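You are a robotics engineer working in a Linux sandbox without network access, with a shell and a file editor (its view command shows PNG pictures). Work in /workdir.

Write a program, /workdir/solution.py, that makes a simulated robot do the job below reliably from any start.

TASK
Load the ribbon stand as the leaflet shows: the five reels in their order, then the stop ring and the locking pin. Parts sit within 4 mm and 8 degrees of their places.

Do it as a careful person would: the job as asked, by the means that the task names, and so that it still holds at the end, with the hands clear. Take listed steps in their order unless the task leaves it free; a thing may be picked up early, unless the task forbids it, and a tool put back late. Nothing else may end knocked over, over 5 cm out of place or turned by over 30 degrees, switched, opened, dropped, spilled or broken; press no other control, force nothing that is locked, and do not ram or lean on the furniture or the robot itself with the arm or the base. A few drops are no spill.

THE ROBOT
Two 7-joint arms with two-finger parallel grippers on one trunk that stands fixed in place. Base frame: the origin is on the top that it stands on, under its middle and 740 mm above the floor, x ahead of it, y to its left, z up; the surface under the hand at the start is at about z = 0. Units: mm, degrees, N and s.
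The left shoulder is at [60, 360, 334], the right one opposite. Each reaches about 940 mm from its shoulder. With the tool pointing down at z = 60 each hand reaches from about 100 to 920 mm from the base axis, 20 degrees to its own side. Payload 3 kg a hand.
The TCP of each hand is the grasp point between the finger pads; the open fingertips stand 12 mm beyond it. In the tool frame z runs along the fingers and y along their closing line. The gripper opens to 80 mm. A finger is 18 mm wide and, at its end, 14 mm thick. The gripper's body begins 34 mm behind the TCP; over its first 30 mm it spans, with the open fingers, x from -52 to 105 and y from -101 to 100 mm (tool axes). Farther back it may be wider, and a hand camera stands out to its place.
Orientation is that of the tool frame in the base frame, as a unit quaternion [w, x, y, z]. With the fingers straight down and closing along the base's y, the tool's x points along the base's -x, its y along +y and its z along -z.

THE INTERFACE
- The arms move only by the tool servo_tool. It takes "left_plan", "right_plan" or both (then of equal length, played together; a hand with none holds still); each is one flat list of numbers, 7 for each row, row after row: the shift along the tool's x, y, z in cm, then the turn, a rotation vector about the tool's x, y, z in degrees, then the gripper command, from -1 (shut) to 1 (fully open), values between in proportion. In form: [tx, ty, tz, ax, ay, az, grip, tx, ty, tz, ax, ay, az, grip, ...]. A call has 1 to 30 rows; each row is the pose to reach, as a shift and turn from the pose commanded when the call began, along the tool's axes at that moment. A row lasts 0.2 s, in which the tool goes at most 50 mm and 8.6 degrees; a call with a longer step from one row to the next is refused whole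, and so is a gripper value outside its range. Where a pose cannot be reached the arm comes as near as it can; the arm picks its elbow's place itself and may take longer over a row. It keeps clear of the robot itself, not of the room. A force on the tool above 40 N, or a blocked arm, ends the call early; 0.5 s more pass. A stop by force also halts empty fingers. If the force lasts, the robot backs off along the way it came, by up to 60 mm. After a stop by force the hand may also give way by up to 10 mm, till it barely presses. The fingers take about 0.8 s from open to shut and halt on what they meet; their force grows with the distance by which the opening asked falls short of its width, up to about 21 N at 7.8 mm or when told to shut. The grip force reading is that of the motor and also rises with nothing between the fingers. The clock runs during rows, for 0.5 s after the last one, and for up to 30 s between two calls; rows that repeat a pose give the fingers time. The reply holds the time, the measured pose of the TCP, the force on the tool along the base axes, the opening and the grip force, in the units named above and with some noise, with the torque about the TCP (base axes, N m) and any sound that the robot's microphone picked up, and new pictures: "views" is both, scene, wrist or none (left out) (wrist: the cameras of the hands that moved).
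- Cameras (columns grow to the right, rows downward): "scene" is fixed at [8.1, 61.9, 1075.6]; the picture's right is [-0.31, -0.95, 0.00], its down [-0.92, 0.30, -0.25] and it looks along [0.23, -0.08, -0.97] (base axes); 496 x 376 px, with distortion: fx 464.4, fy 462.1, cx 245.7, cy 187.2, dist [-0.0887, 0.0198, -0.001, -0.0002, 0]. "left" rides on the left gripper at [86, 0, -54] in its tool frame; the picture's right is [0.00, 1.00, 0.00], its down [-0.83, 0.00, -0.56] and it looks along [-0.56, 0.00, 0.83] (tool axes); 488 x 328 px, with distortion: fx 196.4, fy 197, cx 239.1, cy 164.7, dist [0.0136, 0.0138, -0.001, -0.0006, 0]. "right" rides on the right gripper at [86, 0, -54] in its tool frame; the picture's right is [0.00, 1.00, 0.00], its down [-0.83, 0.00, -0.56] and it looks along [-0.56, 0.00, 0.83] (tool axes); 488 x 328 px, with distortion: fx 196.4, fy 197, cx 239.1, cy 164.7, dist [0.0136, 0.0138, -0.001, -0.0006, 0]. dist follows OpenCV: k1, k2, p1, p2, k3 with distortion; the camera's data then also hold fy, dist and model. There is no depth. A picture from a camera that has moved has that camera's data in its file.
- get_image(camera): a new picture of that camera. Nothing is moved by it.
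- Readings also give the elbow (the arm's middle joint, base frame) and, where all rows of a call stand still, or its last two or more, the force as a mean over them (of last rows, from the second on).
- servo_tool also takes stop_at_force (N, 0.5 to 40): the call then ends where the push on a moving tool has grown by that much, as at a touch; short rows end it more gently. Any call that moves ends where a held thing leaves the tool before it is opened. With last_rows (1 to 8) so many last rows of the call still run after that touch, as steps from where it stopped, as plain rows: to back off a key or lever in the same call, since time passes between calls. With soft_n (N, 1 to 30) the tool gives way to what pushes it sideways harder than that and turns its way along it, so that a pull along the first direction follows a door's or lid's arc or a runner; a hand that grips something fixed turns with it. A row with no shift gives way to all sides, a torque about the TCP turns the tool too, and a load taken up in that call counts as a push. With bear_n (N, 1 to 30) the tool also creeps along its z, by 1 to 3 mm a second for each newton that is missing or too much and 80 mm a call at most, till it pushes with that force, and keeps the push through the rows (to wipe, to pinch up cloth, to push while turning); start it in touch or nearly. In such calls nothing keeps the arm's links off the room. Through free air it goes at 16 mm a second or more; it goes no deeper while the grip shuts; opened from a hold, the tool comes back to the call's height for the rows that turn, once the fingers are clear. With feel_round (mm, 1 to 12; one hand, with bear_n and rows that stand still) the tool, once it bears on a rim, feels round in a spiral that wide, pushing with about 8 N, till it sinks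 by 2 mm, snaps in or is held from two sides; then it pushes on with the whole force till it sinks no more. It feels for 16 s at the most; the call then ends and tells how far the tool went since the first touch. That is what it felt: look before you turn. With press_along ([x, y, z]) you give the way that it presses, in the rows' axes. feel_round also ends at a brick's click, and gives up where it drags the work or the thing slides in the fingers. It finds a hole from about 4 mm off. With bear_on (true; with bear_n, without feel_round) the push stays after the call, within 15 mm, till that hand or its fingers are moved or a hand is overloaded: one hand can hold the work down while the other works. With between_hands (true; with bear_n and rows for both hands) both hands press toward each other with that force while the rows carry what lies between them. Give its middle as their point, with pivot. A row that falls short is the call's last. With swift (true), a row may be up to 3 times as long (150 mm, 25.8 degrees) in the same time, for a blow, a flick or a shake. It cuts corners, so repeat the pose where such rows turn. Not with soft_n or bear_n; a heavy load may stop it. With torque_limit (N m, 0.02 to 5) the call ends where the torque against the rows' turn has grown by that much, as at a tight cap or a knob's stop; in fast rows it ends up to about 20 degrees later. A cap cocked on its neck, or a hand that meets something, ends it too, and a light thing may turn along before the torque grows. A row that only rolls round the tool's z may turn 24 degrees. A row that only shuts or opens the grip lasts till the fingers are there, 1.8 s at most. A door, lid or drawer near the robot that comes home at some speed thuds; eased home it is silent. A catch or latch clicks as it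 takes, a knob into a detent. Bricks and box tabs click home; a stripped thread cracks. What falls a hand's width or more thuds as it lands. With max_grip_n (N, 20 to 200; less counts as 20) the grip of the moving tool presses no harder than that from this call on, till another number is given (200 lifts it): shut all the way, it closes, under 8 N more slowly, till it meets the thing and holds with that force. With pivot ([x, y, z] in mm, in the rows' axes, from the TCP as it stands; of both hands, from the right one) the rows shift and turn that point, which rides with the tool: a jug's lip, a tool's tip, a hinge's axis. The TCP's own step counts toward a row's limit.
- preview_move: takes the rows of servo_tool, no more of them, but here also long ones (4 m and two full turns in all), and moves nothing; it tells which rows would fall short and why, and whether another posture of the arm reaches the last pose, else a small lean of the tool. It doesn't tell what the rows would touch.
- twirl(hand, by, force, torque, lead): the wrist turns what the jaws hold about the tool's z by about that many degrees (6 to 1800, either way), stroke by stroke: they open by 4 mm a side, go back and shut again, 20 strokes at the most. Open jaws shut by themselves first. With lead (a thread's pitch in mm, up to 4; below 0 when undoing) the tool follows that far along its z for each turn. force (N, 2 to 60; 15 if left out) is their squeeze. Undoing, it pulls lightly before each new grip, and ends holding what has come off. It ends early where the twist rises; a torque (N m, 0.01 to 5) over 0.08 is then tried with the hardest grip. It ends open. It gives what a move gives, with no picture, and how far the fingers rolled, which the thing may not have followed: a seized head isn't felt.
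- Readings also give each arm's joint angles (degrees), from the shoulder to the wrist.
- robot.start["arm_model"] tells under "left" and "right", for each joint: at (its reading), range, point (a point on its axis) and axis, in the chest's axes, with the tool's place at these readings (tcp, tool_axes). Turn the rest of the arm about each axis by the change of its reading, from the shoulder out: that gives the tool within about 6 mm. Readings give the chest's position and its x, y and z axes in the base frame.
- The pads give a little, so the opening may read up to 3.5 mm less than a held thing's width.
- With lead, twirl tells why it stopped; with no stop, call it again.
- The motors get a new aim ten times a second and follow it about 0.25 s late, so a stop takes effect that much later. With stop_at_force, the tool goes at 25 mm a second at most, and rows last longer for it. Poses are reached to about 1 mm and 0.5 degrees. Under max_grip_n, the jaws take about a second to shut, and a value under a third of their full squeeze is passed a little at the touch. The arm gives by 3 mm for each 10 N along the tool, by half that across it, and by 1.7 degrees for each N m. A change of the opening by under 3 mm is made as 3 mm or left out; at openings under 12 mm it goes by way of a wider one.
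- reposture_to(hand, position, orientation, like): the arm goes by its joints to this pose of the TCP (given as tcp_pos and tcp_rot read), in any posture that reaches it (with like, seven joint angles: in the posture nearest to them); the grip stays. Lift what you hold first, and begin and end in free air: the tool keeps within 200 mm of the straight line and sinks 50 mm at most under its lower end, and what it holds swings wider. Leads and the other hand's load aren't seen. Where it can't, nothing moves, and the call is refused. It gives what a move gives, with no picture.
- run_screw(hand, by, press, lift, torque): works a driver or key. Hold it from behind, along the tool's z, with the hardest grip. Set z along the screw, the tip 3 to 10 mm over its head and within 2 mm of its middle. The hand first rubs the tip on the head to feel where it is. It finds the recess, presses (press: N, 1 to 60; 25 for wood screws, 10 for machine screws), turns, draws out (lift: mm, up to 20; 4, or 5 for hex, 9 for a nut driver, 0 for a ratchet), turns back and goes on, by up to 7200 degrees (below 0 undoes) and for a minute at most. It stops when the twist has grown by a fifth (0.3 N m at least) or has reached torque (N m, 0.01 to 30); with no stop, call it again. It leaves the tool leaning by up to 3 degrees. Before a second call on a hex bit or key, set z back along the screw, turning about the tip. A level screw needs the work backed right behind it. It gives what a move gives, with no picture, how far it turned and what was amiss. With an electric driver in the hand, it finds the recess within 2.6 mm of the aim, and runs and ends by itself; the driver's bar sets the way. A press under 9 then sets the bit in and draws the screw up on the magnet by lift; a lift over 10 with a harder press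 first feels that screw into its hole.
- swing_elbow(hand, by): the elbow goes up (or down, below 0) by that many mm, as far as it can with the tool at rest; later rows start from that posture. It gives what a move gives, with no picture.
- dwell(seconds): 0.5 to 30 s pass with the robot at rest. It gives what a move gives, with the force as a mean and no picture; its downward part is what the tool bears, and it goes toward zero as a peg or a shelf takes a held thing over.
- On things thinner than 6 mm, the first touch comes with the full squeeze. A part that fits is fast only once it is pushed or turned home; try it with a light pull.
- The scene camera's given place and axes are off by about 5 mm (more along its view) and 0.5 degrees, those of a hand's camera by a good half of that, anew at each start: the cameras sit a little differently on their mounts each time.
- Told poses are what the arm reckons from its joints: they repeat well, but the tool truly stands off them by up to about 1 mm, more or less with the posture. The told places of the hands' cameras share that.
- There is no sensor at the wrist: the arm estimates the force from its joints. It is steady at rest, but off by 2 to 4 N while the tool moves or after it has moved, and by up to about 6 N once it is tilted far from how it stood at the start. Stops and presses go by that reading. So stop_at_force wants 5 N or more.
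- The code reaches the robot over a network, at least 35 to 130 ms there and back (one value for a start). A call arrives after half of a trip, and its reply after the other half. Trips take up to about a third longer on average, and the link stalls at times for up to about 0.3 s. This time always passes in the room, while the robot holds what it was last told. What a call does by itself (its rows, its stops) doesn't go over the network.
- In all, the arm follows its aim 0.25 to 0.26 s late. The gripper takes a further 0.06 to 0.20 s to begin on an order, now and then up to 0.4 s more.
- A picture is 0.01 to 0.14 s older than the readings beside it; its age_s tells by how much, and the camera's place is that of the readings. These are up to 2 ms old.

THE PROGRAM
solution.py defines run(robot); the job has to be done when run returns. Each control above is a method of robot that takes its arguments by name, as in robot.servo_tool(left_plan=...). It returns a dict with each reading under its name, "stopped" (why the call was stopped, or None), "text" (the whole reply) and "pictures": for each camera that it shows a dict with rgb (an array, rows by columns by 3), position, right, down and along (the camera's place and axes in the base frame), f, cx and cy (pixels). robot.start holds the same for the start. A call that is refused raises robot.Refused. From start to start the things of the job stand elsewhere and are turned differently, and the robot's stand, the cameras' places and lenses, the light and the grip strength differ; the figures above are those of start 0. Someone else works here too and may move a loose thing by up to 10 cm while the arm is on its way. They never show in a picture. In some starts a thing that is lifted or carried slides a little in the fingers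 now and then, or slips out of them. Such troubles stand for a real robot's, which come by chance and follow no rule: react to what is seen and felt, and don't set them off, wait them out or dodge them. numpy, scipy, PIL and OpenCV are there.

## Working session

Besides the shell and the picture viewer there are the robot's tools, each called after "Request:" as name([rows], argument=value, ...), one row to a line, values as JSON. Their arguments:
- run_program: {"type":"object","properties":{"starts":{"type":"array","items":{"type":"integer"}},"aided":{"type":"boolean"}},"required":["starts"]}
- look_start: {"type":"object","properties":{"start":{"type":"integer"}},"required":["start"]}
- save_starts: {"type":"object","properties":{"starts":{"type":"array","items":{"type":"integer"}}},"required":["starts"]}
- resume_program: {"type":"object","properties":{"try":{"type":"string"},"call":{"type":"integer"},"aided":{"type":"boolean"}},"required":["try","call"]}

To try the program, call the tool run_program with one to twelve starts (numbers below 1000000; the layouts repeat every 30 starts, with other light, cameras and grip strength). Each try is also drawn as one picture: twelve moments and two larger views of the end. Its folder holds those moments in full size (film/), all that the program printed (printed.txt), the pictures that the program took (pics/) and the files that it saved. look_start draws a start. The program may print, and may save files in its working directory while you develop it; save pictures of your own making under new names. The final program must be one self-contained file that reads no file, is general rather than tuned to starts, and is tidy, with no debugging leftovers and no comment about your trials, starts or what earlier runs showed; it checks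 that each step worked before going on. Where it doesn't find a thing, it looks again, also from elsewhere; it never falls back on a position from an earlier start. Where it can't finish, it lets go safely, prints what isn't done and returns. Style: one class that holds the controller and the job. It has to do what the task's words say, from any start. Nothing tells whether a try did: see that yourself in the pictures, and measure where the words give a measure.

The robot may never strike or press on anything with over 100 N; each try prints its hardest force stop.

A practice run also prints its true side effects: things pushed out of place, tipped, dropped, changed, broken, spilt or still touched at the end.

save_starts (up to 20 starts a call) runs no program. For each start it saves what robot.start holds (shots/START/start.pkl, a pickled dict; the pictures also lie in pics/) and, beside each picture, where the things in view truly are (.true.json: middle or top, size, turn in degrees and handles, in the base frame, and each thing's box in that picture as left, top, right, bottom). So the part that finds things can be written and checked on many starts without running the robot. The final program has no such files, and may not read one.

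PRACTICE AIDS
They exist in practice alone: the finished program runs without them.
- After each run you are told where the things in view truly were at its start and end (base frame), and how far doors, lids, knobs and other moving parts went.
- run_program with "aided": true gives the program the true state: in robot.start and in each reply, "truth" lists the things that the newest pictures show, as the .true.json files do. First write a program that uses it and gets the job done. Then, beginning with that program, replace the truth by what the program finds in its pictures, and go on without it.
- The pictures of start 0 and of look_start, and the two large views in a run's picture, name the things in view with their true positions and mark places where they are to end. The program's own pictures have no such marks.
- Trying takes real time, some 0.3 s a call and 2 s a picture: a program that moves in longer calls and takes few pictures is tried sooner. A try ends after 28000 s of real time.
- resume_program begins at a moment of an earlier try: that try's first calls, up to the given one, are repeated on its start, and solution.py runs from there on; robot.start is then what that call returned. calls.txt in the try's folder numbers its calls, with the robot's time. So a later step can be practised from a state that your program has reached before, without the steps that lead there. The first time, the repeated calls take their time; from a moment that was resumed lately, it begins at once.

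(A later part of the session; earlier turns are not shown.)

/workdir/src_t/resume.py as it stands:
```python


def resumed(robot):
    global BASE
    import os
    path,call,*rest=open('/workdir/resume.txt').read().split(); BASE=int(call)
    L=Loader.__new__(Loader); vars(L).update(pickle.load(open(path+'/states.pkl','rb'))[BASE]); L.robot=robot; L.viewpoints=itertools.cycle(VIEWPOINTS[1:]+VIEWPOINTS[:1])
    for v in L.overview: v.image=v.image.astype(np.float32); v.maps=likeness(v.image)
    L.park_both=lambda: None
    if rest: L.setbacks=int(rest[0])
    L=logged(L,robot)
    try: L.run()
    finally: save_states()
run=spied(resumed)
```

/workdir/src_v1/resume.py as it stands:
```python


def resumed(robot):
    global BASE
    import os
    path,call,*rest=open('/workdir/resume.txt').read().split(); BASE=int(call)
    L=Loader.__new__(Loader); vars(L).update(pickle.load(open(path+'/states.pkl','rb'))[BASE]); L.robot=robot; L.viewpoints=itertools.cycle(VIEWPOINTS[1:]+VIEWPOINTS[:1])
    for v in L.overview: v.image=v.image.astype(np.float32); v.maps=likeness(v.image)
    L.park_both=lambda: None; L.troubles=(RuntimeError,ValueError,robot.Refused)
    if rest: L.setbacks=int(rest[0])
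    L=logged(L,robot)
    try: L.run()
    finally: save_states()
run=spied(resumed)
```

```bash
cd /workdir; cat src/e_job.py
```

```text
# ---------------------------------------------------------------- the controller and the job

HANDS = ("left", "right")
HOVER = 175.0                           # height of the tool on its way, clear of the loaded stand
RESTS = [np.eye(4), turn("y", 90)]      # a part rests with its axis level or upright
LIFT = shift(z=18)                      # how a part is first raised, before the hand draws back with it
TOUCH = 6.0                             # force that ends a careful move
FORK, ASTRIDE = 22.0, 13.0              # openings with which the fingers straddle the rod, and the top of a part
LOOSELY, SNUGLY = 36.0, 20.0            # openings with which they stand round the pin's head, and set it upright
ARM_GAP, MAST_GAP = 70, 15              # room that an arm leaves to the other arm and to the camera's mast
SWING_GAPS = (28, 12)                   # room that it leaves to all things while it swings; the first if it can

# How far a fit may shift a thing along its x, y and z, and turn it about them.
LOOSE, FURNITURE = (2, 2, 2, 0, 6, 6), (6, 6, 1, 0.2, 0.2, 3)
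HELD, SLIDING, LEANING = (2, 0.3, 2, 0, 3, 1), (4, 0.7, 0.7, 0, 1.4, 1.4), (2, 3, 0.4, 0, 1.5, 6)

# Where the pin's tip feels for its hole: along and across the camera's line of sight.
POKES = [(0, 0), (1.4, 0), (-1.4, 0), (2.8, 0), (-2.8, 0), (0.7, 1.1), (0.7, -1.1), (-0.7, 1.1), (-0.7, -1.1)]

# Places (x, y, heading) from which the hands look over the table; each survey takes the next set.
VIEWPOINTS = [{"right": ((345, -400, 0), (345, -130, 0)), "left": ((345, 380, 0), (345, 130, 0))},
              {"right": ((430, -500, 40), (400, -60, -25)), "left": ((400, 400, -40), (400, 40, 25))},
              {"right": ((260, -560, -60), (300, -220, 60)), "left": ((330, 330, 50), (300, 200, -60))}]


class Loader:
    def __init__(self, robot):
        self.robot = robot
        self.reading = robot.start
        self.troubles = (RuntimeError, ValueError, robot.Refused)
        chest = shift(*robot.start["chest position"])
        chest[:3, :3] = np.transpose(robot.start["chest axes"])
        self.arms = {hand: make_arm(robot.start["arm_model"][hand], chest) for hand in HANDS}
        self.cameras = {}
        for self.hand in HANDS:
            told = inv(self.tool()) @ told_eye(robot.start["pictures"][self.hand])
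            self.cameras[self.hand] = Record(told=told, place=told, gains=np.ones(3, np.float32))
        self.chance = np.random.default_rng(0)
        self.openings = {hand: 80.0 for hand in HANDS}
        self.hand = None            # the hand that is away from its parking place
        self.load = None            # the part that it holds, with its frame in the tool
        self.way_out = None         # a pose that it has to go back through before it may rise
        self.overview = []          # the views of the last survey of the table
        self.viewpoints = itertools.cycle(VIEWPOINTS)
        self.stale = True           # whether the table has to be surveyed before anything else
        self.setbacks = 0           # how often something went wrong with the part at hand
        self.rightings = 0          # how often the pin had to be set upright in its hole
        self.stand, self.leaflet, self.boards = ribbon_stand(), leaflet(), [parts_board(), parts_board()]
        self.pin = locking_pin()
        self.parts = [reel(name) for name in REELS] + [stop_ring(), self.pin]
        self.fixed = [box((-2000, -2000, -200), (2000, 2000, 0))] + MAST + self.arms["left"].base + self.arms["right"].base
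        self.bounds = [box((100, -900, 0), (900, 900, 300))]    # unknown ground, until it has been looked at

    # ------------------------------------------------------------ moving

    def tool(self):
        w, x, y, z = self.reading[self.hand + "_tcp_rot"]
        frame = shift(*self.reading[self.hand + "_tcp_pos"])
        frame[:3, :3] = Rotation.from_quat([x, y, z, w]).as_matrix()
        return frame

    def joints(self, hand):
        return np.array(self.reading[hand + "_joint angles"])

    def width(self):
        return self.reading[self.hand + "_gripper_width"]

    def command(self, control, **arguments):
        """Run a control; returns why it stopped early, if it did."""
        self.reading = control(**arguments)
        if self.load and self.width() < self.load.width - 4:
            lost, self.load, self.stale = self.load, None, True
            lost.part.pose = None
            self.set_fingers(lost.width + 3)
            raise RuntimeError(f"the {lost.part.name} slipped out of the fingers")
        return self.reading["stopped"]

    def servo(self, steps, **options):
        grip = self.openings[self.hand] / 40 - 1
        plan = [float(value) for step in steps for value in (*step[:3] / 10, *step[3:], grip)]
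        return self.command(self.robot.servo_tool, **{self.hand + "_plan": plan}, **options)

    def glide(self, goal, touch=None, stride=5.0):
        """Go straight toward the goal; returns whether something stopped the tool."""
        step = step_between(self.tool(), goal)
        if norm(step[3:]) > 25:
            raise RuntimeError("the hand would have to turn too far this near to things")
        count = min(30, int(max(norm(step[:3]) / (stride if touch else 25), norm(step[3:]) / 6)) + 1)
        options = {"stop_at_force": touch} if touch else {}
        return bool(self.servo([step * k / count for k in range(1, count + 1)], **options))

    def move(self, goal, touch=None):
        """Go straight to the goal, and make up what is missing."""
        for _ in range(3):
            if self.glide(goal, touch):
                raise RuntimeError("the hand met something on its way")
            if np.abs(step_between(self.tool(), goal)).max() < 1.8:
                return
        raise RuntimeError("the hand fell short of its goal")

    def set_fingers(self, opening):
        self.openings[self.hand] = min(80.0, opening)
        self.servo([np.zeros(6)] * 2)

    def withdraw(self):
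        """Draw the hand back the way that it came in, and up."""
        if self.way_out is not None:
            self.move(self.way_out)
        self.way_out = None
        if self.tool()[2, 3] < HOVER - 5:
            self.move(raised(self.tool(), HOVER))

    def solids(self, *ignored):
        things = [self.stand, self.leaflet] + self.boards + self.parts
        ignored += (self.load.part,) if self.load else ()
        return [solid for item in things if item.pose is not None and not any(item is other for other in ignored)
                for solid in placed(item.pose, item.solids)]

    def room(self, *ignored):
        """All that the arms have to keep clear of."""
        berth = [] if self.leaflet.pose is None else placed(self.leaflet.pose, BERTH)
        return self.fixed + self.bounds + self.solids(*ignored) + berth

    def riding(self):
        """The balls that cover the working hand and its load."""
        balls = hand_balls(self.width())
        return np.vstack([balls, part_balls(self.load.part, self.load.frame)]) if self.load else balls

    def clearance(self, hand, joints, balls, solids):
        """At each posture, the least gaps that an arm has to spare: to the other arm, and to the solids."""
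        other = HANDS[hand == "left"]
        resting = self.joints(other) if hand == self.hand else PARKED
        around, girths = arm_balls(self.arms[other], resting, BULK)
        centres, radii = arm_balls(self.arms[hand], joints, balls)
        between = (norm(centres[..., None, :] - around, axis=-1) - girths).min(-1) - ARM_GAP - radii
        far = centres[..., 6:, :]
        gaps = np.minimum(distance(solids, far), distance(MAST, far) - MAST_GAP) - radii[6:]
        return np.stack([between.min(-1), gaps.min(-1)], -1)

    def posture_for(self, hand, poses):
        """The easiest clear posture from which the tool can be led through the poses: (cost, joints)."""
        arm = self.arms[hand]
        tracks = postures_along(arm, poses)
        if len(tracks):
            between, gaps = self.clearance(hand, tracks, BULK * [1, 1, 1, 0.5], self.room()).min(1).T
            now = self.joints(hand) if hand == self.hand else PARKED
            costs = strain(arm, tracks) + np.abs(tracks[:, 0] - now).max(1) / 400
            costs += np.maximum(0, 15 - gaps) / 10 + np.maximum(0, 10 - between) / 4 + 8 * (between < 0)
            costs += (self.setbacks / 3 if hand == self.hand else 0.3) + self.chance.uniform(0, self.setbacks / 2)
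            costs[(gaps < 0) | (between < -ARM_GAP / 2)] = np.inf
            if costs.min() < np.inf:
                return costs.min(), tracks[costs.argmin(), 0]
        return np.inf, None

    def route(self, goal):
        """Postures that lead to the goal when the joints turn evenly from one to the next."""
        arm, start = self.arms[self.hand], self.joints(self.hand)
        balls, solids = self.riding(), self.room()
        ends = np.array([start, goal])
        spare = self.clearance(self.hand, ends, balls, solids) - 1
        lowest = min(HOVER, *tool_at(arm, ends)[:, 2, 3]) - 15

        def clear(first, last):
            line = np.linspace(first, last, int(np.abs(last - first).max() / 4) + 2)
            margins = np.minimum([0, gap], (spare + np.abs(line[:, None] - ends).max(2)[..., None] / 3).min(1))
            return tool_at(arm, line)[:, 2, 3].min() > lowest and np.all(self.clearance(self.hand, line, balls, solids) > margins)

        for gap in SWING_GAPS:
            way = find_way(start, goal, clear, arm.limits, self.chance)
            if way:
                return way
        raise RuntimeError("there is no clear way for the arm")

    def swing(self, joints, splits=2):
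        """Turn the working arm's joints to a posture; a refused move is tried again in halves."""
        tool = tool_at(self.arms[self.hand], joints)
        x, y, z, w = Rotation.from_matrix(tool[:3, :3]).as_quat()
        try:
            if self.command(self.robot.reposture_to, hand=self.hand, position=tool[:3, 3].tolist(),
                            orientation=[w, x, y, z], like=joints.tolist()):
                raise RuntimeError("the arm met something on its way")
        except self.robot.Refused:
            if not splits:
                raise
            for half in ((self.joints(self.hand) + joints) / 2, joints):
                self.swing(half, splits - 1)

    def travel(self, hand, goal):
        """Bring an arm to a posture through free air, with the other one parked."""
        if self.hand not in (hand, None):
            self.travel(self.hand, PARKED)
        self.hand = hand
        for target in self.route(goal):
            start = self.joints(hand)
            count = int(np.ceil(np.max((np.abs(target - start) - 1) / [50, 50, 50, 50, 70, 70, 330])))
            for joints in np.linspace(start, target, count + 1)[1:]:
                self.swing(joints)

    # ------------------------------------------------------------ choosing grips

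    def seat(self, part):
        """A part's place on the stand, with x along the way that it goes in."""
        if part is self.pin:
            return self.stand.pose @ shift(CROSS_HOLE, 0, ROD_HEIGHT + ROD_RADIUS + PIN_SHOULDER + 0.5) @ turn("y", 90)
        before = sum(other.width for other in itertools.takewhile(lambda other: other is not part, self.parts))
        return self.stand.pose @ shift(POST_FACE + before + part.width / 2, 0, ROD_HEIGHT) @ turn("z", 180)

    def depth(self, part):
        """How far a part travels from its first touch of the rod to its place."""
        if part is self.pin:
            return PIN_TIP - PIN_SHOULDER
        return ROD_TIP - (inv(self.stand.pose) @ self.seat(part))[0, 3] + part.width / 2

    def shortfall(self, part, pose):
        """How far a part at this pose still has to go to its place."""
        return -(inv(self.seat(part)) @ pose)[0, 3]

    @staticmethod
    def swept(poses, balls, solids):
        """The least gap between the solids and balls that ride through the poses."""
        frames = [poses[0][None]]
        for start, end in zip(poses, poses[1:]):
            step = step_between(start, end)
            frames.append(start @ nudge(np.linspace(step, 0 * step, int(norm(step[:3]) / 15) + 1, endpoint=False)))
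        return (distance(solids, carry(np.concatenate(frames), balls[:, :3])) - balls[:, 3]).min()

    @staticmethod
    def approach(tool):
        near = tool @ shift(z=-55 if tool[2, 2] < -0.55 else -90)
        return [raised(near, max(HOVER, near[2, 3] + 30)), near, tool]

    def grips(self, part):
        """Ways to hold a part so that it can go onto the stand; the upright ones cost least."""
        pin = part is self.pin
        pitches = (90, 75, 60, 50, 45, 40, 35, 30) if pin else (0, 12, 25, 35, 45)
        ways = (0,) if pin else (0, 180)
        grips = []
        for face, side, pitch, roll in itertools.product(ways, ways, pitches, range(0, 360, 12)):
            frame = levelled(part.pose @ turn("z", face)) @ turn("x", roll)
            grip = shift(-3 * pin) @ turn("y", -pitch) @ DOWN @ turn("z", side)
            lean = np.degrees(np.arccos(np.clip(-(frame @ grip)[2, 2], -1, 1)))
            aslant = np.degrees(np.arcsin(min(1, abs(frame[2, 1]))))
            if lean < 53:
                cost = (lean / 30) ** 2 + (abs(90 * pin - pitch) / 30) ** 2 + aslant / 12 + side / 120
                grips.append(Record(cost=cost, key=(pitch, side), frame=frame, tool=frame @ grip, span=2 * part.radius))
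        return grips

    def make_room(self, part, tool, span, margin=2.0):
        """The opening, and the tool raised a little if need be, with which the fingers fit round a part."""
        solids, most = self.room(part), (9.5 if part is self.pin else 12.5) - margin / 2
        for slack in (16, 10, 6):
            balls, rise = hand_balls(span + slack), 0.0
            while rise < most:
                higher = shift(z=rise) @ tool
                lack = margin - self.swept(self.approach(higher), balls, solids)
                if lack < 0:
                    return span + slack, higher
                rise += (int(2 * lack) + 1) / 2
        return None, None

    def plan_pick(self, part, grips, sequel, later):
        """The best hand and grip.

        sequel(hand, grip, held) is the cost of what is then done with the part; later keeps it for each kind of grip.
        """
        best = Record(cost=np.inf)
        for grip in sorted(grips, key=lambda grip: grip.cost):
            if grip.cost + max(1, min(later.get(grip.key, [0]))) >= best.cost:
                continue
            opening, tool = self.make_room(part, grip.tool, grip.span)
            if tool is None:
                continue
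            held = inv(tool) @ grip.frame
            if self.swept([LIFT @ pose for pose in self.approach(tool)], part_balls(part, held), self.room(part)) < -1:
                continue
            if grip.key not in later:
                later[grip.key] = [sequel(hand, grip, held) for hand in HANDS]
            for hand, cost in zip(HANDS, np.add(later[grip.key], grip.cost + (grip.span + 16 - opening) / 8)):
                if cost < best.cost:
                    extra, joints = self.posture_for(hand, self.approach(tool) + [raised(tool, HOVER)])
                    if cost + extra < best.cost:
                        best = Record(cost=cost + extra, hand=hand, joints=joints, grip=grip, opening=opening)
        return best

    def tool_for(self, part, grip, short):
        """The tool's pose when a part, with the tool at grip in its frame, is that far short of its place."""
        return self.seat(part) @ shift(-short) @ grip

    def plan_way_in(self, hands, part, grips, opening, start, end):
        """The best hand and grip, given as (cost, tool in the part's frame), to lead a part along its way in."""
        best = Record(cost=np.inf)
        solids, balls = self.room(part), hand_balls(opening)
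        for cost, grip in sorted(grips, key=lambda pair: pair[0]):
            if cost + 0.5 > best.cost:
                break
            first, last = self.tool_for(part, grip, start), self.tool_for(part, grip, end)
            out = last @ shift(z=-part.radius - 15)
            poses = [raised(first, max(HOVER, first[2, 3] + 40)), first, last, out, raised(out, HOVER)]
            for hand in hands if self.swept(poses, balls, solids) > 0.5 else ():
                extra, joints = self.posture_for(hand, poses)
                if cost + extra < best.cost:
                    best = Record(cost=cost + extra, hand=hand, joints=joints, grip=grip, end=end)
        return best

    def plan_mount(self, hand, part, held):
        """The best way to put the held pin into its hole, or to hang another part on the rod's end."""
        if abs(held[1, 0]) > 0.3:
            return Record(cost=np.inf)
        if part is self.pin:
            rolls, end = [(abs(np.sin(np.radians(roll))), roll) for roll in range(0, 360, 15)], 0
        else:
            rolls, end = [(abs(roll) / 15, roll) for roll in range(-45, 46, 15)], self.depth(part) - part.width - 8
        grips = [(cost, turn("x", roll) @ inv(held)) for cost, roll in rolls]
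        return self.plan_way_in([hand], part, grips, 2 * part.radius + 7, self.depth(part) + 15, end)

    def plan_push(self, part):
        """The best way to bring the fingertips against the back of a part that is on the rod."""
        if part is self.pin:
            tips = [(3 * abs(np.sin(np.radians(roll))), turn("x", roll) @ turn("y", -90) @ DOWN @ shift(z=-12))
                    for roll in range(0, 360, 45)]      # its lean shows best from along the rod
        else:
            hidden = 2 * (part.radius < self.parts[0].radius)       # from the post's side, behind the reels
            tips = [(abs(roll) / 15 + abs(pitch - 12) / 20 + hidden * (side == 0),
                     turn("x", roll) @ turn("y", -pitch) @ DOWN @ shift(-9, 0, -10) @ turn("z", side))
                    for roll in (0, 15, -15, 30, -30) for pitch in (12, 0, 25, 40) for side in (0, 180)]
        grips = [(cost, shift(-part.width / 2) @ tool) for cost, tool in tips]
        return self.plan_way_in(HANDS, part, grips, FORK * (part is not self.pin), self.shortfall(part, part.pose) + 8, 0)

    def plan_righting(self):
        """The best way to bring the open fingers down beside the pin's head, closing across the rod."""
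        grips = [(abs(pitch) / 20, shift(-4) @ turn("x", roll) @ turn("y", pitch - 90) @ DOWN)
                 for roll in (0, 180) for pitch in (0, 15, -15, 30, -30)]
        return self.plan_way_in(HANDS, self.pin, grips, LOOSELY, 26, 0)

    def plan_fetch(self, part, later):
        return self.plan_pick(part, self.grips(part), lambda hand, _, held: self.plan_mount(hand, part, held).cost, later)

    def rough_grips(self, part):
        """Ways to take a part from above, good enough to move it to a better spot."""
        lying = abs(part.pose[2, 0]) < 0.7
        frame = levelled(part.pose @ turn("z", 180 * (part is not self.pin and part.pose[2, 0] > 0)))
        points = carry(part.pose, part.centres)
        yaws = np.arange(0, 360, 90 if lying and part is not self.pin else 10)
        grips = []
        for yaw, pitch, aside in itertools.product(yaws, range(-65, 66, 5), (0, 3, -3, 6, -6)):
            tool = shift(*frame[:3, 3]) @ turn("z", heading(frame) + yaw) @ shift(aside) @ turn("y", pitch) @ DOWN
            x, y, _ = carry(inv(tool), points).T
            between = y[np.abs(x) < 11]
            if np.ptp(between) > np.ptp(y[np.abs(x) < 5]) + 3:
                continue
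            aslant, endwise = np.abs(np.sin(np.radians([2 * yaw, yaw]))) * lying
            cost = abs(pitch) / 15 + abs(aside) / 4 + 4 * aslant + (6 if part is self.pin else 1) * endwise
            _, beside, above = (tool[:3, 0] / 100 - tool[:3, 2]) @ frame[:3, :3]
            rolled = frame @ turn("x", np.degrees(np.arctan2(-beside, above)))      # with its z toward the hand
            grips.append(Record(cost=cost, key=tuple(np.round(6 * frame[:3, 0] @ tool[:3, :3])), frame=rolled,
                                span=np.ptp(between), tool=tool @ shift(y=(between.min() + between.max()) / 2)))
        return grips

    def openness(self, part, points):
        """For points on the table: how far the nearest thing is, and how much room a hand has there in all."""
        room, headroom = (distance(self.room(part)[1:], points * [1, 1, 0] + [0, 0, height]) for height in (8, 148))
        return room, np.minimum(room, 80) + np.minimum(headroom, 170) / 2

    def rests(self, part):
        """The attitudes in which a part can be put down."""
        return RESTS[:1] if part is self.pin else RESTS

    def free_spots(self, part, attitude):
        """Resting poses on the open table in this attitude, the roomiest and most central first."""
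        ground = np.array([(x, y, 0.0) for x in range(200, 600, 20) for y in range(-600, 601, 20)])
        room, worth = self.openness(part, ground)
        spots = []
        for k in np.argsort(norm(ground - [400, 0, 0], axis=1) / 10 - worth):
            if room[k] > part.radius + 25 and all(norm(ground[k] - other) > 70 for other in spots):
                spots.append(ground[k])
        rest = shift(z=-carry(attitude, part.centres)[:, 2].min()) @ attitude
        return [shift(*spot[:2]) @ turn("z", yaw + 45 * k) @ rest for k, spot in enumerate(spots[:14]) for yaw in (0, 90, 180, 270)]

    def plan_set_down(self, hand, part, held, spots):
        """The best of the spots, given as (cost, pose), for a hand to put a held part down on."""
        best = Record(cost=np.inf)
        for (cost, spot), roll in itertools.product(spots, (0, 30, -30, 60, -60)):
            tool = spot @ turn("x", roll) @ inv(held)
            cost += (np.degrees(np.arccos(np.clip(-tool[2, 2], -1, 1))) / 30) ** 2
            if cost + 0.5 < best.cost and tool[2, 2] < -0.35:
                tool = self.make_room(part, tool, np.ptp(carry(held, part.centres)[:, 1]))[1]
                if tool is not None:
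                    extra, joints = self.posture_for(hand, [raised(tool, HOVER), tool])
                    if cost + extra < best.cost:
                        best = Record(cost=cost + extra, joints=joints, tool=tool)
        return best

    def good_spots(self, part):
        """Free spots, as (cost, pose), from which the part could be taken to the stand, or at least has more room."""
        now, found = part.pose, []
        for attitude in self.rests(part):
            spots, later = self.free_spots(part, attitude), {}
            rated = ((self.plan_fetch(part, later).cost, part.pose) for part.pose in spots)
            found += itertools.islice((spot for spot in rated if spot[0] < np.inf), 8)
            here, *there = self.openness(part, np.array([now] + spots)[:, :3, 3])[1]
            found += [(12, spot) for spot, room in zip(spots, there) if room > max(here + 15, max(there) - 10)][:12]
        part.pose = now
        return sorted(found, key=lambda spot: spot[0])

    def plan_shift(self, part, spots):
        """The best way to take a part so that it can be put down on one of the spots."""
        return self.plan_pick(part, self.rough_grips(part) + self.grips(part),
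                              lambda hand, _, held: self.plan_set_down(hand, part, held, spots).cost - spots[0][0], {})

    def pulls(self, part):
        """Shifts that bring a part to more open ground, as (gain, heading, shift)."""
        solids, balls, start = self.room(part)[1:], part_balls(part, np.eye(4)), shift(z=2) @ part.pose
        gap, before = min(0, self.swept([start], balls, solids)), self.openness(part, start[:3, 3])[1]
        rolls = abs(start[2, 0]) < 0.7      # then it follows only straight across or along its axis, and not far
        turns, lengths = (range(0, 360, 90), (40,)) if rolls else (range(0, 360, 15), (40, 65, 90))
        for way, length in itertools.product(heading(start) + np.array(turns), lengths):
            pull = shift(*turn("z", way)[:3, 0] * length)
            gain = self.openness(part, (pull @ start)[:3, 3])[1] - before - length / 8
            if gain > 0 and self.swept([start, pull @ start], balls, solids) > gap - 1:
                yield gain, way, pull

    @staticmethod
    def tips_over(part, yaw, pitch):
        """The tool's pose with the fingertips just above a part's top."""
        aside = part.radius / 2 * np.sin(np.radians(pitch))
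        tool = shift(*part.pose[:3, 3]) @ turn("z", yaw) @ shift(aside) @ turn("y", pitch) @ DOWN @ shift(z=-12)
        rises = np.arange(50.0)
        tips = carry(tool, hand_balls(ASTRIDE)[:18, :3]) + rises[:, None, None] * [0, 0, 1]
        touching = distance(placed(part.pose, part.solids), tips).min(1) < 2
        return shift(z=np.max(rises * touching) + 1.5) @ tool

    def plan_drag(self, part):
        """The best way to draw a hemmed-in part out with the fingertips on its top, or astride the pin's head."""
        if part is self.pin:
            yaws, pitches = (90, 270) if abs(part.pose[2, 0]) < 0.4 else (), (0, 15, -15, 30, -30)
        else:
            yaws, pitches = (0, 90, 180, 270), range(-60, 61, 15)
        solids, balls, grips = self.room(part), hand_balls(ASTRIDE), []
        for (gain, way, pull), yaw, pitch in itertools.product(self.pulls(part), yaws, pitches):
            tool = self.tips_over(part, way + yaw, pitch)
            low = shift(z=-4) @ tool
            if self.swept([low, pull @ low, pull @ self.approach(low)[1]], balls, solids) > 1:
                grips.append(Record(cost=max(3, 8 - gain / 15) + abs(pitch) / 15, key=(way, yaw, pitch, gain),
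                                    frame=part.pose, tool=tool, span=ASTRIDE - 16, pull=pull))
        return self.plan_pick(part, grips, lambda hand, grip, _: self.posture_for(hand, [grip.pull @ grip.tool])[0], {})
```

```bash
cd /workdir; cat src/f_job.py
```

```text
    # ------------------------------------------------------------ looking

    def look(self):
        """A view from the working hand; what it holds is found anew in it."""
        picture = self.robot.get_image(camera=self.hand)["pictures"][self.hand]
        view = make_view(picture, self.cameras[self.hand], self.width())
        if self.load:
            part = self.load.part
            slides = [shift(x, 0, z) for x in (0, 6, -6, 12, -12) for z in (0, 6, 12, 18, 24, -6)]
            pose = self.locate(part, [view], HELD, view.tool @ slides @ self.load.frame)
            if pose is None:
                self.command(self.robot.dwell, seconds=1.0)     # empty fingers close meanwhile
                raise RuntimeError(f"the {part.name} is not seen well in the fingers")
            self.load.frame = inv(view.tool) @ pose
            view.fingers += placed(pose, part.solids)
        return view

    def riders(self, item):
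        return [part for part in self.parts if part.on_rod and item is self.stand]

    def put(self, item, pose):
        """Note where a thing is; the stand takes what hangs on its rod along."""
        for part in self.riders(item):
            part.pose = pose @ inv(item.pose) @ part.pose
        item.pose = pose

    def floor(self, points):
        """The height of the table, a board or the stand's base under each point."""
        slabs = [placed(item.pose, item.solids[:1]) for item in self.boards + [self.stand]]
        return np.max([2 * slab[0].half[2] * (distance(slab, points * [1, 1, 0] + [0, 0, 6]) < 0) for slab in slabs], 0)

    def sight(self, item, view, anywhere=False):
        """A view, its evidence for a thing, and how deep it sees; a wide search blanks out the known things."""
        known = self.fixed + self.bounds + self.solids(item, *self.riders(item))
        depths = depth_map(view, view.fingers + known)
        if anywhere:
            ground = placed(shift(z=0 if item.colour == PLY else 22), self.fixed[:1])
            depths[depth_map(view, known) < depth_map(view, ground) - 0.1] = 0
        return view, evidence(view, item), depths

    def locate(self, item, views, play, seeds=None):
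        """Fit a thing to the views, from seed poses or from anywhere; None if they don't bear the fit out."""
        anywhere = seeds is None
        sights = [self.sight(item, view, anywhere) for view in views]

        def worth(poses, count):
            agree, area = agreement(item, poses, sights, count)
            if play is LOOSE:
                lowest = carry(poses, item.centres[item.spots[:120]])[..., 2].min(1)
                astray = np.abs(lowest - np.clip(lowest, -1, self.floor(poses[:, :3, 3]) + 1))
                agree -= area * astray / 10
            return agree

        if anywhere:
            seeds = seeds_in(item, sights, (5, 50) if item.is_part else (0, 0), self.chance)
        if len(seeds) < 1 + anywhere:
            return None
        spread = np.where(np.array(play) > 1.5, play, 0)
        if anywhere:
            starts = [climb(some @ rest, worth, 3 * spread, 10, self.chance)
                      for rest in RESTS[:1 + item.is_part] for some in (seeds[::2], seeds[1::2])]
        else:
            starts = [seeds[0], climb(np.array(seeds), worth, spread, 7, self.chance)]
        resting = [settled(item, start, self.floor(start[:3, 3])) for start in starts if play is LOOSE]
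        free = [(start, play) for start in starts]
        if item is self.pin and play is LOOSE:      # on its tip it can only stand straight
            free = [(start, play) for start in starts if start[2, 0] > -0.8]
        leaning = not anywhere and 0.17 < abs(seeds[0][2, 0]) < 0.94
        trials = free + resting if leaning else resting + free      # the earlier ones are preferred
        riders = self.riders(item)
        others = self.fixed + self.solids(item, *riders)
        riding = [solid for part in riders for solid in placed(inv(item.pose) @ part.pose, part.solids)]
        reaches = (8, 5, 3, 2, 1.5, 1.2) if anywhere and play is FURNITURE else (4, 3, 2, 1.5, 1.2)
        fits = [fit_edges(item, start, views, others + placed(start, riding), leeway, reaches) for start, leeway in trials]
        poses, shares = map(np.array, zip(*fits))
        agree = agreement(item, poses, sights)[0]
        unexplained = np.maximum(0, 0.93 - agree / max(1, agree.max())) * item.is_part
        best = np.argmax(shares - np.linspace(0, 0.1, len(fits)) - 2.5 * unexplained)
        pose, share = poses[best], shares[best]
        (ag,), (ar,) = agreement(item, pose[None], sights); self.last = (share, ag / max(ar, 1), ar, [round(float(f[1]), 2) for f in fits]+agree.round().tolist())   # DEV
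        if share < 0.42 or not borne_out(item, pose, sights):
            return None
        return shift(z=max(0, -carry(pose, item.centres)[:, 2].min())) @ pose if play is LOOSE else pose

    def search(self, item, views):
        """Look for a thing round about where it was last seen, in the way that suits it."""
        if not item.is_part:
            steps = self.chance.uniform(-1, 1, (300, 6)) * [110, 110, 0, 0, 0, 25] * np.linspace(0, 1, 300)[:, None] ** 0.5
            return self.locate(item, views, FURNITURE, grounded(item.pose) @ nudge(steps))
        if not item.on_rod:
            return self.locate(item, views, LOOSE, [levelled(item.pose)])
        seeds = [self.seat(item) @ shift(-short) for short in np.arange(0, self.depth(item) - item.width / 2, 2.0)]
        return self.locate(item, views, LEANING if item is self.pin else SLIDING, seeds)

    def track(self, item, views):
        """Fit a thing anew; if it is not about where it was thought to be, the plan for it is void."""
        before, pose = item.pose, self.search(item, views)
        if pose is None or not borne_out(item, pose, [self.sight(item, views[-1])]):
            pose = self.search(item, views[-1:])
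        if pose is None and item.is_part and not item.on_rod:
            pose = self.locate(item, views[-1:], LOOSE)
        if pose is None:
            self.stale = True
            raise RuntimeError(f"the {item.name} is not seen where it was")
        self.put(item, pose)
        change = step_between(before, aimed(shift(*(pose - before)[:3, 3]) @ before, pose[:3, 0]))
        if norm(change[:3]) > 15 or norm(change[3:]) > 12:
            raise RuntimeError(f"the {item.name} has moved")

    def mind_neighbours(self, part, view):
        """Before the hand goes down to a part, make sure of the bigger things round it."""
        for item in self.boards + [self.leaflet]:
            if 0 < distance(placed(shift(z=part.pose[2, 3] - 8) @ item.pose, item.solids), part.pose[:3, 3]) < 60:
                pose = self.locate(item, self.overview + [view], FURNITURE, [item.pose])
                item.pose = item.pose if pose is None else grounded(pose)
        shown = agreement(self.stand, self.stand.pose[None], [self.sight(self.stand, view)])[1][0]
        if shown > 5000 and self.setbacks < 2:
            pose = self.locate(self.stand, [view], FURNITURE, [self.stand.pose])
            if pose is None or norm((pose - self.stand.pose)[:3, 3]) > 20:
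                self.stale = True
                raise RuntimeError("the stand is not seen where it was")

    def overlook(self, hand, viewpoints):
        """Views of the table from high above."""
        views = []
        for x, y, yaw in viewpoints:
            _, joints = self.posture_for(hand, [shift(x, y, 380) @ turn("z", 180 + yaw) @ turn("y", -28) @ DOWN])
            if joints is not None:
                self.travel(hand, joints)
                if not self.load and self.width() < 75:
                    self.set_fingers(80.0)
                views.append(self.look())
        camera = self.cameras[hand]
        if views and camera.place is camera.told:
            calibrate(camera, views, self.width())
            views = [make_view(view.picture, camera, self.width()) for view in views]
        return views

    def survey(self):
        """Look over the table, each time from other places, and find everything anew."""
        viewpoints = next(self.viewpoints)
        hands = [self.hand] if self.load else sorted(HANDS, key=lambda hand: hand != self.hand)
        views = [view for hand in hands for view in self.overlook(hand, viewpoints[hand])]
        if not views:
            raise RuntimeError("the table could not be looked over")
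        self.take_stock(views)

    def take_stock(self, views):
        if not self.overview:
            right, left, ahead = table_ends(views)
            self.bounds = [box((ahead, -2000, 0), (2000, 2000, 2000)), box((-2000, left, 0), (2000, 2000, 2000)),
                           box((-2000, -2000, 0), (2000, right, 2000))]
        for item in [self.leaflet] + self.boards + [self.stand]:
            pose = self.search(item, views) if self.overview else None
            if pose is None and (item is self.stand or not self.overview):
                pose = self.locate(item, views, FURNITURE)
                if pose is None:
                    raise RuntimeError(f"the {item.name} was not found")
            if pose is not None:
                self.put(item, grounded(pose))
        if not self.overview:
            order = reel_order(views, self.leaflet.pose)
            self.parts[:len(order)] = sorted(self.parts[:len(order)], key=lambda part: order.index(part.colour))
        self.overview = views
        waiting = [part for part in self.parts if not part.home]
        for part in waiting[1:] if self.load else waiting:
            for on_rod in (part.on_rod, not part.on_rod) if part is waiting[0] else (False,):
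                part.on_rod = on_rod
                part.pose = self.search(part, views) if on_rod else self.locate(part, views, LOOSE)
                if part.pose is not None:
                    break
                part.on_rod = False
        self.stale = False
```

```bash
cd /workdir; cat src/g_job.py
```

```text
    # ------------------------------------------------------------ handling

    def close_in(self, part, plan):
        """Bring the open hand by sight to its grip on a part; returns the part's frame in the tool."""
        planned, views = part.pose, []
        self.travel(plan.hand, plan.joints)
        self.set_fingers(plan.opening)
        for stage in (1, 2, 2):
            views.append(self.look())
            self.track(part, views)
            if stage == 1:
                self.mind_neighbours(part, views[0])
            pose = aimed(shift(*(part.pose - planned)[:3, 3]) @ planned, part.pose[:3, 0])
            change = pose @ inv(planned)
            opening, tool = self.make_room(part, change @ plan.grip.tool, plan.grip.span, margin=1.0)
            if tool is None:
                raise RuntimeError(f"there is no room for the fingers round the {part.name}")
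            if opening < self.openings[self.hand]:
                self.set_fingers(opening)
            self.move(self.approach(tool)[stage], TOUCH + 2)
            self.way_out = self.approach(tool)[1]
        return inv(self.tool()) @ change @ plan.grip.frame

    def drag(self, part, plan):
        """Draw a part along with the fingertips, and see where it comes to rest."""
        self.close_in(part, plan)
        if not self.glide(shift(z=-12) @ self.tool(), TOUCH, stride=1):
            raise RuntimeError(f"the fingertips did not meet the {part.name}")
        if part is not self.pin:
            self.glide(shift(z=-1.5) @ self.tool())
        self.glide(plan.grip.pull @ self.tool(), TOUCH + 4, stride=2)
        self.way_out = self.approach(self.tool())[1]
        self.withdraw()
        before, part.pose = part.pose, self.locate(part, [self.look()], LOOSE)
        if part.pose is not None and norm((part.pose - before)[:3, 3]) < 8:
            raise RuntimeError(f"the {part.name} did not come along with the fingertips")

    def pick(self, part, plan):
        """Take a part and lift it."""
        frame = self.close_in(part, plan)
        opening = self.openings[self.hand]
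        self.set_fingers(0.0)
        if abs(self.width() - plan.grip.span + 1) > 4:
            self.set_fingers(opening)
            raise RuntimeError(f"the fingers did not close on the {part.name}")
        if abs(frame[1, 0]) < 0.3:
            frame = aimed(shift(y=-frame[1, 3]) @ frame, frame[:3, 0] * [1, 0, 1])
        self.load = Record(part=part, frame=frame, width=self.width(), setbacks=self.setbacks)
        self.way_out = LIFT @ self.way_out
        self.move(LIFT @ self.tool(), touch=15)
        self.withdraw()

    def release(self):
        """Let go of the load where it is and draw the hand back."""
        part, width = self.load.part, self.load.width
        part.pose, self.load = self.tool() @ self.load.frame, None
        self.way_out = self.tool() @ shift(z=-part.radius - 15)
        for slack in (3, 8):        # barely open, the fingers steady it while it settles
            self.set_fingers(width + slack)
        self.withdraw()

    def set_down(self, spots):
        """Put the load on one of the spots, or else on any free one."""
        part, held = self.load.part, self.load.frame
        plan = self.plan_set_down(self.hand, part, held, spots)
        as_held = self.tool() @ held
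        as_held[:3, 3] = 0
        for attitude in self.rests(part) + [as_held]:
            if plan.cost == np.inf:
                plan = self.plan_set_down(self.hand, part, held, [(0, spot) for spot in self.free_spots(part, attitude)])
        if plan.cost == np.inf:
            raise RuntimeError(f"there is no spot for the {part.name}")
        self.travel(self.hand, plan.joints)
        self.move(shift(z=30) @ plan.tool, touch=TOUCH + 2)
        self.glide(shift(z=-12) @ plan.tool, TOUCH, stride=1.5)
        self.release()

    def line_up(self, part, plan, gaps):
        """Bring the load by sight ever nearer to the start of its way in; returns the grip that it has."""
        self.travel(self.hand, plan.joints)
        planned, views = self.load.frame, []
        for gap in gaps:
            views.append(self.look())
            self.track(self.stand, views)
            slide = step_between(planned, self.load.frame)
            if norm(slide[:3]) > 5 or norm(slide[3:]) > 8:
                raise RuntimeError(f"the {part.name} has slid in the fingers")
            grip = plan.grip @ planned @ inv(self.load.frame)
            self.move(self.tool_for(part, grip, self.depth(part) + gap), TOUCH + 2)
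            self.way_out = self.tool_for(part, grip, self.depth(part) + gaps[0])
        return grip

    def hang(self, part, plan):
        """Slip the load onto the rod's end, and let go once the rod is felt to bear it."""
        grip = self.line_up(part, plan, (15, 4))
        self.glide(self.tool_for(part, grip, plan.end), min(12 + 3 * self.setbacks, 18), stride=2.5)
        if self.shortfall(part, self.tool() @ self.load.frame) > self.depth(part) - part.width / 2 - 8:
            raise RuntimeError(f"the {part.name} did not go onto the rod")
        if not self.glide(shift(z=-9) @ self.tool(), TOUCH, stride=1):
            raise RuntimeError(f"the rod does not bear the {part.name}")
        part.on_rod = True
        self.release()

    def insert_pin(self, plan):
        """Set the pin into its hole; a miss is made up mostly along the line of sight, where the camera sees worst."""
        pin, depth = self.pin, self.depth(self.pin)
        grip = self.line_up(pin, plan, (15, 7, 3))
        sightline = (self.tool() @ self.cameras[self.hand].place - self.seat(pin))[:2, 3]
        x, y = sightline / norm(sightline)
        for along, across in POKES:
            aside = shift(along * x - across * y, along * y + across * x)
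            if along or across:
                self.move(aside @ self.tool_for(pin, grip, depth + 4))
            met = self.glide(aside @ self.tool_for(pin, grip, -4), TOUCH, stride=1)
            if met and self.shortfall(pin, self.tool() @ self.load.frame) < depth / 2:
                pin.on_rod = True
                return self.release()
            self.move(shift(z=self.tool_for(pin, grip, depth + 4)[2, 3] - self.tool()[2, 3]) @ self.tool())
        raise RuntimeError("the pin did not go into its hole")

    def right_pin(self):
        """The pin has play in its hole and may lean to one side; closing fingers set it upright."""
        self.rightings += 1
        plan = self.plan_righting()
        if plan.cost == np.inf:
            raise RuntimeError("the leaning pin cannot be reached")
        self.travel(plan.hand, plan.joints)
        self.set_fingers(LOOSELY)
        views = []
        for short in (26, 0):
            views.append(self.look())
            self.track(self.stand, views)
            self.move(self.tool_for(self.pin, plan.grip, short), TOUCH + 2)
            self.way_out = self.tool_for(self.pin, plan.grip, 26)
        for opening in (SNUGLY, SNUGLY + 4, LOOSELY):
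            self.set_fingers(opening)
        self.pin.pose = self.seat(self.pin)
        self.withdraw()

    def push_home(self, part):
        """See whether a part on the rod is in its place; if it is not, bring it there with the fingertips."""
        plan = self.plan_push(part)
        if plan.cost == np.inf:
            raise RuntimeError(f"the {part.name} cannot be reached on the rod")
        self.travel(plan.hand, plan.joints)
        self.set_fingers(FORK)
        views = [self.look()]
        self.track(self.stand, views)
        self.track(part, views)
        short = self.shortfall(part, part.pose)
        if short < 2.5:
            if part is self.pin and abs((inv(self.seat(part)) @ part.pose)[1, 3]) > 1.6 and self.rightings < 4:
                return self.right_pin()
            self.stand = joined(self.stand, part, inv(self.stand.pose) @ self.seat(part))
            part.home, part.on_rod, part.pose = True, False, None
            return
        if part is self.pin:
            self.set_fingers(0.0)
        self.move(self.tool_for(part, plan.grip, short + 8), TOUCH + 2)
        if not self.glide(self.tool_for(part, plan.grip, 4), TOUCH + 2):
            self.glide(self.tool_for(part, plan.grip, -3), TOUCH, stride=1)
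        part.pose = self.tool() @ inv(plan.grip)
        self.way_out = self.tool_for(part, plan.grip, self.shortfall(part, part.pose) + 8)
        self.withdraw()

    def fetch(self, part):
        """Take a part so that it can go onto the stand; one that lies awkwardly is first moved to a better spot."""
        plan = self.plan_fetch(part, {})
        spots = [spot for spot in self.good_spots(part) if spot[0] < plan.cost - 3] if plan.cost > 10 else []
        detour = self.plan_shift(part, spots) if spots else Record(cost=np.inf)
        hemmed_in = min(plan.cost, detour.cost) > 12 + 2 * self.setbacks
        drag = self.plan_drag(part) if hemmed_in else Record(cost=np.inf)
        if drag.cost < detour.cost:
            self.drag(part, drag)
        elif detour.cost < np.inf:
            self.pick(part, detour)
            self.set_down(spots)
        elif plan.cost < np.inf:
            self.pick(part, plan)
        else:
            self.stale = True
            raise RuntimeError(f"no grip can bring the {part.name} to the stand")

    def mount(self, part):
        """Put the load on the stand; if that can't be done as it is held, put it down to be taken anew."""
        plan = self.plan_mount(self.hand, part, self.load.frame)
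        by_the_tips = norm(self.load.frame[:3, 3]) > 14
        if plan.cost == np.inf or by_the_tips or self.setbacks > self.load.setbacks + 3:
            self.set_down(self.good_spots(part))
        elif part is self.pin:
            self.insert_pin(plan)
        else:
            self.hang(part, plan)

    # ------------------------------------------------------------ the job

    def advance(self):
        """Take the next step with the first part that is not in its place."""
        part = next(part for part in self.parts if not part.home)
        self.withdraw()
        if self.stale:
            self.survey()
        elif self.load:
            self.mount(part)
        elif part.pose is None:
            self.stale = True
            raise RuntimeError(f"the {part.name} was not found")
        elif part.on_rod:
            self.push_home(part)
        else:
            self.fetch(part)
        if part.home:
            self.setbacks = 0

    def park_both(self):
        for self.hand in HANDS:
            self.move(raised(self.tool(), 400))
        for self.hand in HANDS:
            self.travel(self.hand, PARKED)

    def work(self):
        self.park_both()
        for _ in range(120):
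            if all(part.home for part in self.parts):
                return
            try:
                self.advance()
            except self.troubles as trouble:
                self.setbacks += 1
                print(f"Setback: {trouble}.")
                if self.setbacks > 12:
                    return

    def clear_away(self):
        """Put down whatever is still held, and take the hand away."""
        self.withdraw()
        if self.load:
            self.set_down([])
        self.travel(self.hand, PARKED)

    def run(self):
        for stage in (self.work, self.clear_away):
            try:
                stage()
            except self.troubles as trouble:
                print(f"Stopped: {trouble}.")
        missing = [part.name for part in self.parts if not part.home]
        print("Not in place: " + ", ".join(missing) + "." if missing else "The stand is loaded.")


def run(robot):
    Loader(robot).run()
```

```bash
cd /workdir; ls runs/064_start259/pics | wc -l; ls runs/064_start259/pics | grep png | tail -70 | tr '\n' ' '; echo; wc -l runs/064_start259/calls.txt; tail -210 runs/064_start259/calls.txt | cut -c1-160 | head -120; cat mont.py; cat mk.py; cat src/resume.py; cat src/log.py
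```

```text
156
026_right.png 028_right.png 038_right.png 041_right.png 059_left.png 069_left.png 072_left.png 075_left.png 077_left.png 086_left.png 088_left.png 101_left.png 110_left.png 115_left.png 117_left.png 120_left.png 130_left.png 132_left.png 144_left.png 153_left.png 157_left.png 159_left.png 161_left.png 169_left.png 171_left.png 184_left.png 192_left.png 198_left.png 200_left.png 202_left.png 212_left.png 215_left.png 227_left.png 235_left.png 239_left.png 241_left.png 243_left.png 255_left.png 257_left.png 261_right.png 263_right.png 269_left.png 276_right.png 283_left.png 285_left.png 287_left.png 307_left.png 309_left.png 314_right.png 317_right.png 323_left.png 328_left.png 330_left.png 333_right.png 335_right.png 341_left.png 345_left.png 347_left.png 350_right.png 352_right.png 356_right.png 359_right.png 362_left.png 364_left.png 371_right.png 377_right.png 379_right.png 382_left.png 384_left.png 391_right.png 
346 runs/064_start259/calls.txt
137 234.3 s servo_tool
138 235.7 s servo_tool
139 236.9 s servo_tool
140 238.1 s servo_tool
141 240.8 s reposture_to
142 240.8 s get_image
143 245.0 s servo_tool
144 245.1 s get_image
145 246.8 s servo_tool
146 249.9 s servo_tool
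147 251.2 s servo_tool
148 252.2 s servo_tool
149 253.4 s servo_tool
150 254.3 s servo_tool
151 255.3 s servo_tool
152 257.1 s reposture_to
153 258.4 s reposture_to
154 259.7 s servo_tool
155 259.8 s get_image
156 263.7 s servo_tool
157 266.7 s servo_tool
158 268.6 s servo_tool
159 269.4 s servo_tool
160 270.5 s servo_tool
161 271.6 s reposture_to
162 272.5 s servo_tool
163 272.6 s get_image
164 276.8 s reposture_to
165 278.6 s reposture_to
166 280.6 s reposture_to
167 282.4 s servo_tool
168 282.5 s get_image
169 286.7 s servo_tool
170 286.8 s get_image
171 290.2 s servo_tool
172 290.2 s get_image
173 291.5 s servo_tool
174 293.2 s servo_tool
175 294.6 s servo_tool
176 295.9 s servo_tool
177 297.0 s servo_tool
178 299.4 s reposture_to
179 301.6 s reposture_to
180 302.9 s reposture_to
181 303.0 s get_image
182 306.9 s servo_tool
183 306.9 s get_image
184 308.5 s servo_tool
185 312.3 s servo_tool
186 313.7 s servo_tool
187 315.2 s servo_tool
188 316.2 s servo_tool
189 317.2 s servo_tool
190 318.1 s servo_tool
191 319.8 s reposture_to
192 323.7 s reposture_to
193 325.1 s servo_tool
194 325.1 s get_image
195 329.0 s servo_tool
196 331.0 s servo_tool
197 333.1 s servo_tool
198 333.9 s servo_tool
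199 335.0 s servo_tool
200 336.2 s reposture_to
201 337.2 s servo_tool
202 337.3 s get_image
203 340.9 s reposture_to
204 342.3 s servo_tool
205 342.4 s get_image
206 347.2 s servo_tool
207 347.2 s get_image
208 350.5 s servo_tool
209 350.5 s get_image
210 351.8 s servo_tool
211 353.2 s servo_tool
212 354.5 s servo_tool
213 355.7 s servo_tool
214 356.9 s servo_tool
215 358.7 s reposture_to
216 360.1 s servo_tool
217 361.9 s reposture_to
218 363.8 s reposture_to
219 365.3 s servo_tool
220 365.4 s get_image
221 368.3 s reposture_to
222 368.4 s get_image
223 371.2 s reposture_to
224 373.1 s reposture_to
225 374.3 s servo_tool
226 374.4 s get_image
227 377.5 s reposture_to
228 377.6 s get_image
229 409.7 s reposture_to
230 412.3 s reposture_to
231 414.2 s reposture_to
232 415.4 s servo_tool
233 415.5 s get_image
234 447.5 s reposture_to
235 450.2 s reposture_to
236 453.0 s reposture_to
237 455.9 s reposture_to
238 457.2 s servo_tool
239 457.3 s get_image
240 490.1 s reposture_to
241 493.0 s reposture_to
242 495.7 s reposture_to
243 497.6 s reposture_to
244 498.6 s servo_tool
245 498.7 s get_image
246 504.5 s servo_tool
247 504.6 s get_image
248 507.5 s servo_tool
249 507.6 s get_image
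250 508.8 s servo_tool
251 510.2 s servo_tool
252 511.6 s servo_tool
253 512.3 s servo_tool
254 513.5 s servo_tool
255 514.9 s servo_tool
256 518.6 s reposture_to
import sys,cv2,numpy as np
def mont(ims,cols,out,scale=1):
    ims=[cv2.resize(i,None,fx=scale,fy=scale,interpolation=cv2.INTER_CUBIC) if scale!=1 else i for i in ims]
    h=max(i.shape[0] for i in ims); w=max(i.shape[1] for i in ims)
    rows=(len(ims)+cols-1)//cols
    M=np.zeros((rows*h,cols*w,3),np.uint8)
    for k,i in enumerate(ims):
        M[k//cols*h:k//cols*h+i.shape[0],k%cols*w:k%cols*w+i.shape[1]]=i
    cv2.imwrite(out,M)
if __name__=='__main__':
    mont([cv2.imread(f) for f in sys.argv[4:]],int(sys.argv[2]),sys.argv[1],float(sys.argv[3]))
import sys,os
s=''.join(open(f'/workdir/src/{f}.py').read() for f in 'a_space b_shapes c_vision d_arm e_job f_job g_job'.split()+sys.argv[1:] if os.path.exists(f'/workdir/src/{f}.py'))
if not sys.argv[1:]: s=''.join(l for l in s.splitlines(True) if '# DEV' not in l)
compile(s,'solution','exec'); open('/workdir/solution.py','w').write(s); print(len(s.splitlines()),'lines')


def resumed(robot):
    global BASE
    import os
    rows=[l.split() for l in open('/workdir/resume.txt') if l.strip()]
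    path,call,*rest=min(rows,key=lambda r:abs(float(open(r[0]+'/calls.txt').readlines()[int(r[1])-1].split()[1])-robot.start['time'])); BASE=int(call)
    L=Loader.__new__(Loader); vars(L).update(pickle.load(open(path+'/states.pkl','rb'))[BASE]); L.robot=robot; L.viewpoints=itertools.cycle(VIEWPOINTS[1:]+VIEWPOINTS[:1])
    for v in L.overview: v.image=v.image.astype(np.float32); v.maps=likeness(v.image)
    L.rightings=0; L.park_both=lambda: None; L.troubles=(RuntimeError,ValueError,robot.Refused)
    if rest: L.setbacks=int(rest[0])
    L=logged(L,robot)
    try: L.run(); final(robot)
    finally: save_states()
run=spied(resumed)


np.set_printoptions(suppress=True,linewidth=200,precision=1)
def logged(L,robot):
    def wrap(name,after=None,before=None):
        f=getattr(L,name)
        def g(*a,**k):
            if before: before(*a,**k)
            r=f(*a,**k)
            if after: after(r,*a,**k)
            return r
        setattr(L,name,g)
    def fingered(r,o):
        t=robot.truth.get('locking pin')
        if L.rightings: print('   [%d] fingers %.1f -> %.1f force %s'%(len(robot.calls),o,L.width(),np.array(L.reading[L.hand+'_ft_force'])))
    wrap('set_fingers',fingered)
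    def located(P,item,views,play,seeds=None):
        kind={id(LOOSE):'loose',id(FURNITURE):'furn',id(HELD):'held',id(SLIDING):'rod',id(LEANING):'rod'}[id(play)]+('*' if seeds is None else '')
        if kind.endswith('*') and P is not None and not robot.truth: return
        sh,ra,ar,fits=getattr(L,'last',(0,0,0,0)); msg='   [%d] %s %s n%d share %.2f ratio %.2f area %d %s'%(len(robot.calls),kind,item.name,len(views),sh,ra,ar,[float(f) for f in fits] if fits else '')
        if P is None: msg+=' REJECTED'
        elif seeds is not None and kind!='rod': msg+=' d%s'%step_between(seeds[0],P)
        elif kind=='rod': msg+=' seat%s'%step_between(L.seat(item),P)
        t=robot.truth.get(true_name(item))
        if P is not None and t and item.name not in('board','leaflet'):
            c=(P@shift(PIN_TIP-23))[:3,3] if item is L.pin else (P@shift(z=59))[:3,3] if item is L.stand else P[:3,3]
            msg+=' ERR%s'%(c-t['centre'])+(' yaw %.1f'%((heading(P)-t['yaw']+180)%360-180) if item is L.stand else ' tilt %.1f/%d'%(np.degrees(np.arccos(np.clip(-P[2,0],-1,1))),t['tilt']))
        print(msg)
    wrap('locate',located)
    def felt(r,goal,touch=None,stride=5.):
        if touch and (r or stride<5):
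            print('   [%d] glide %s left %s force %s'%(len(robot.calls),'STOP' if r else 'ok',(goal-L.tool())[:3,3],np.array(L.reading[L.hand+'_ft_force'])))
    wrap('glide',felt)
    def head(name):
        def f(*a):
            msg='[%d] t%.0f %s'%(len(robot.calls),L.reading['time'],name)
            for x in a:
                if hasattr(x,'name'): msg+=' '+x.name
                elif hasattr(x,'cost'):
                    msg+=' %s cost %.1f'%(x.hand,x.cost)
                    if hasattr(x,'opening'): msg+=' key %s open %.0f tool z %s'%(np.array(x.grip.key),x.opening,x.grip.tool[:3,2]*10)
            print(msg)
        return f
    for n in 'drag survey pick hang insert_pin push_home right_pin set_down release clear_away'.split(): wrap(n,before=head(n))
    def snap():
        import copy
        d={k:v for k,v in vars(L).items() if not callable(v) and k not in('robot','overview','viewpoints','reading','troubles')}
        d=copy.deepcopy(d); d['overview']=L.overview; d['reading']={k:v for k,v in L.reading.items() if k!='pictures'}; STATES[len(robot.calls)+BASE]=d
    wrap('advance',before=snap)
    return L
STATES={}; BASE=0
def save_states():
    for d in STATES.values():
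        for v in d['overview']: v.maps=None; v.image=v.image.astype(np.float16)
    pickle.dump(STATES,open('states.pkl','wb'))
def final(robot):
    robot.get_image(camera='scene'); t=robot.truth.get('locking pin')
    if t: print('real tilt of pin',t['tilt'])
def body(robot):
    L=logged(Loader(robot),robot)
    try: L.run(); final(robot)
    finally: save_states(); pickle.dump([(it.name,it.pose) for it in [L.leaflet]+L.boards+[L.stand]+L.parts],open('world.pkl','wb'))
run=spied(body)
import builtins
_log=[]
def print(*a):
    s=' '.join(map(str,a)); _log.append(s); open('log.txt','a').write(s+'\n')
    if s.startswith(('Setback','Stopped','Not in','The stand is','Traceback','real')): builtins.print(s)
```

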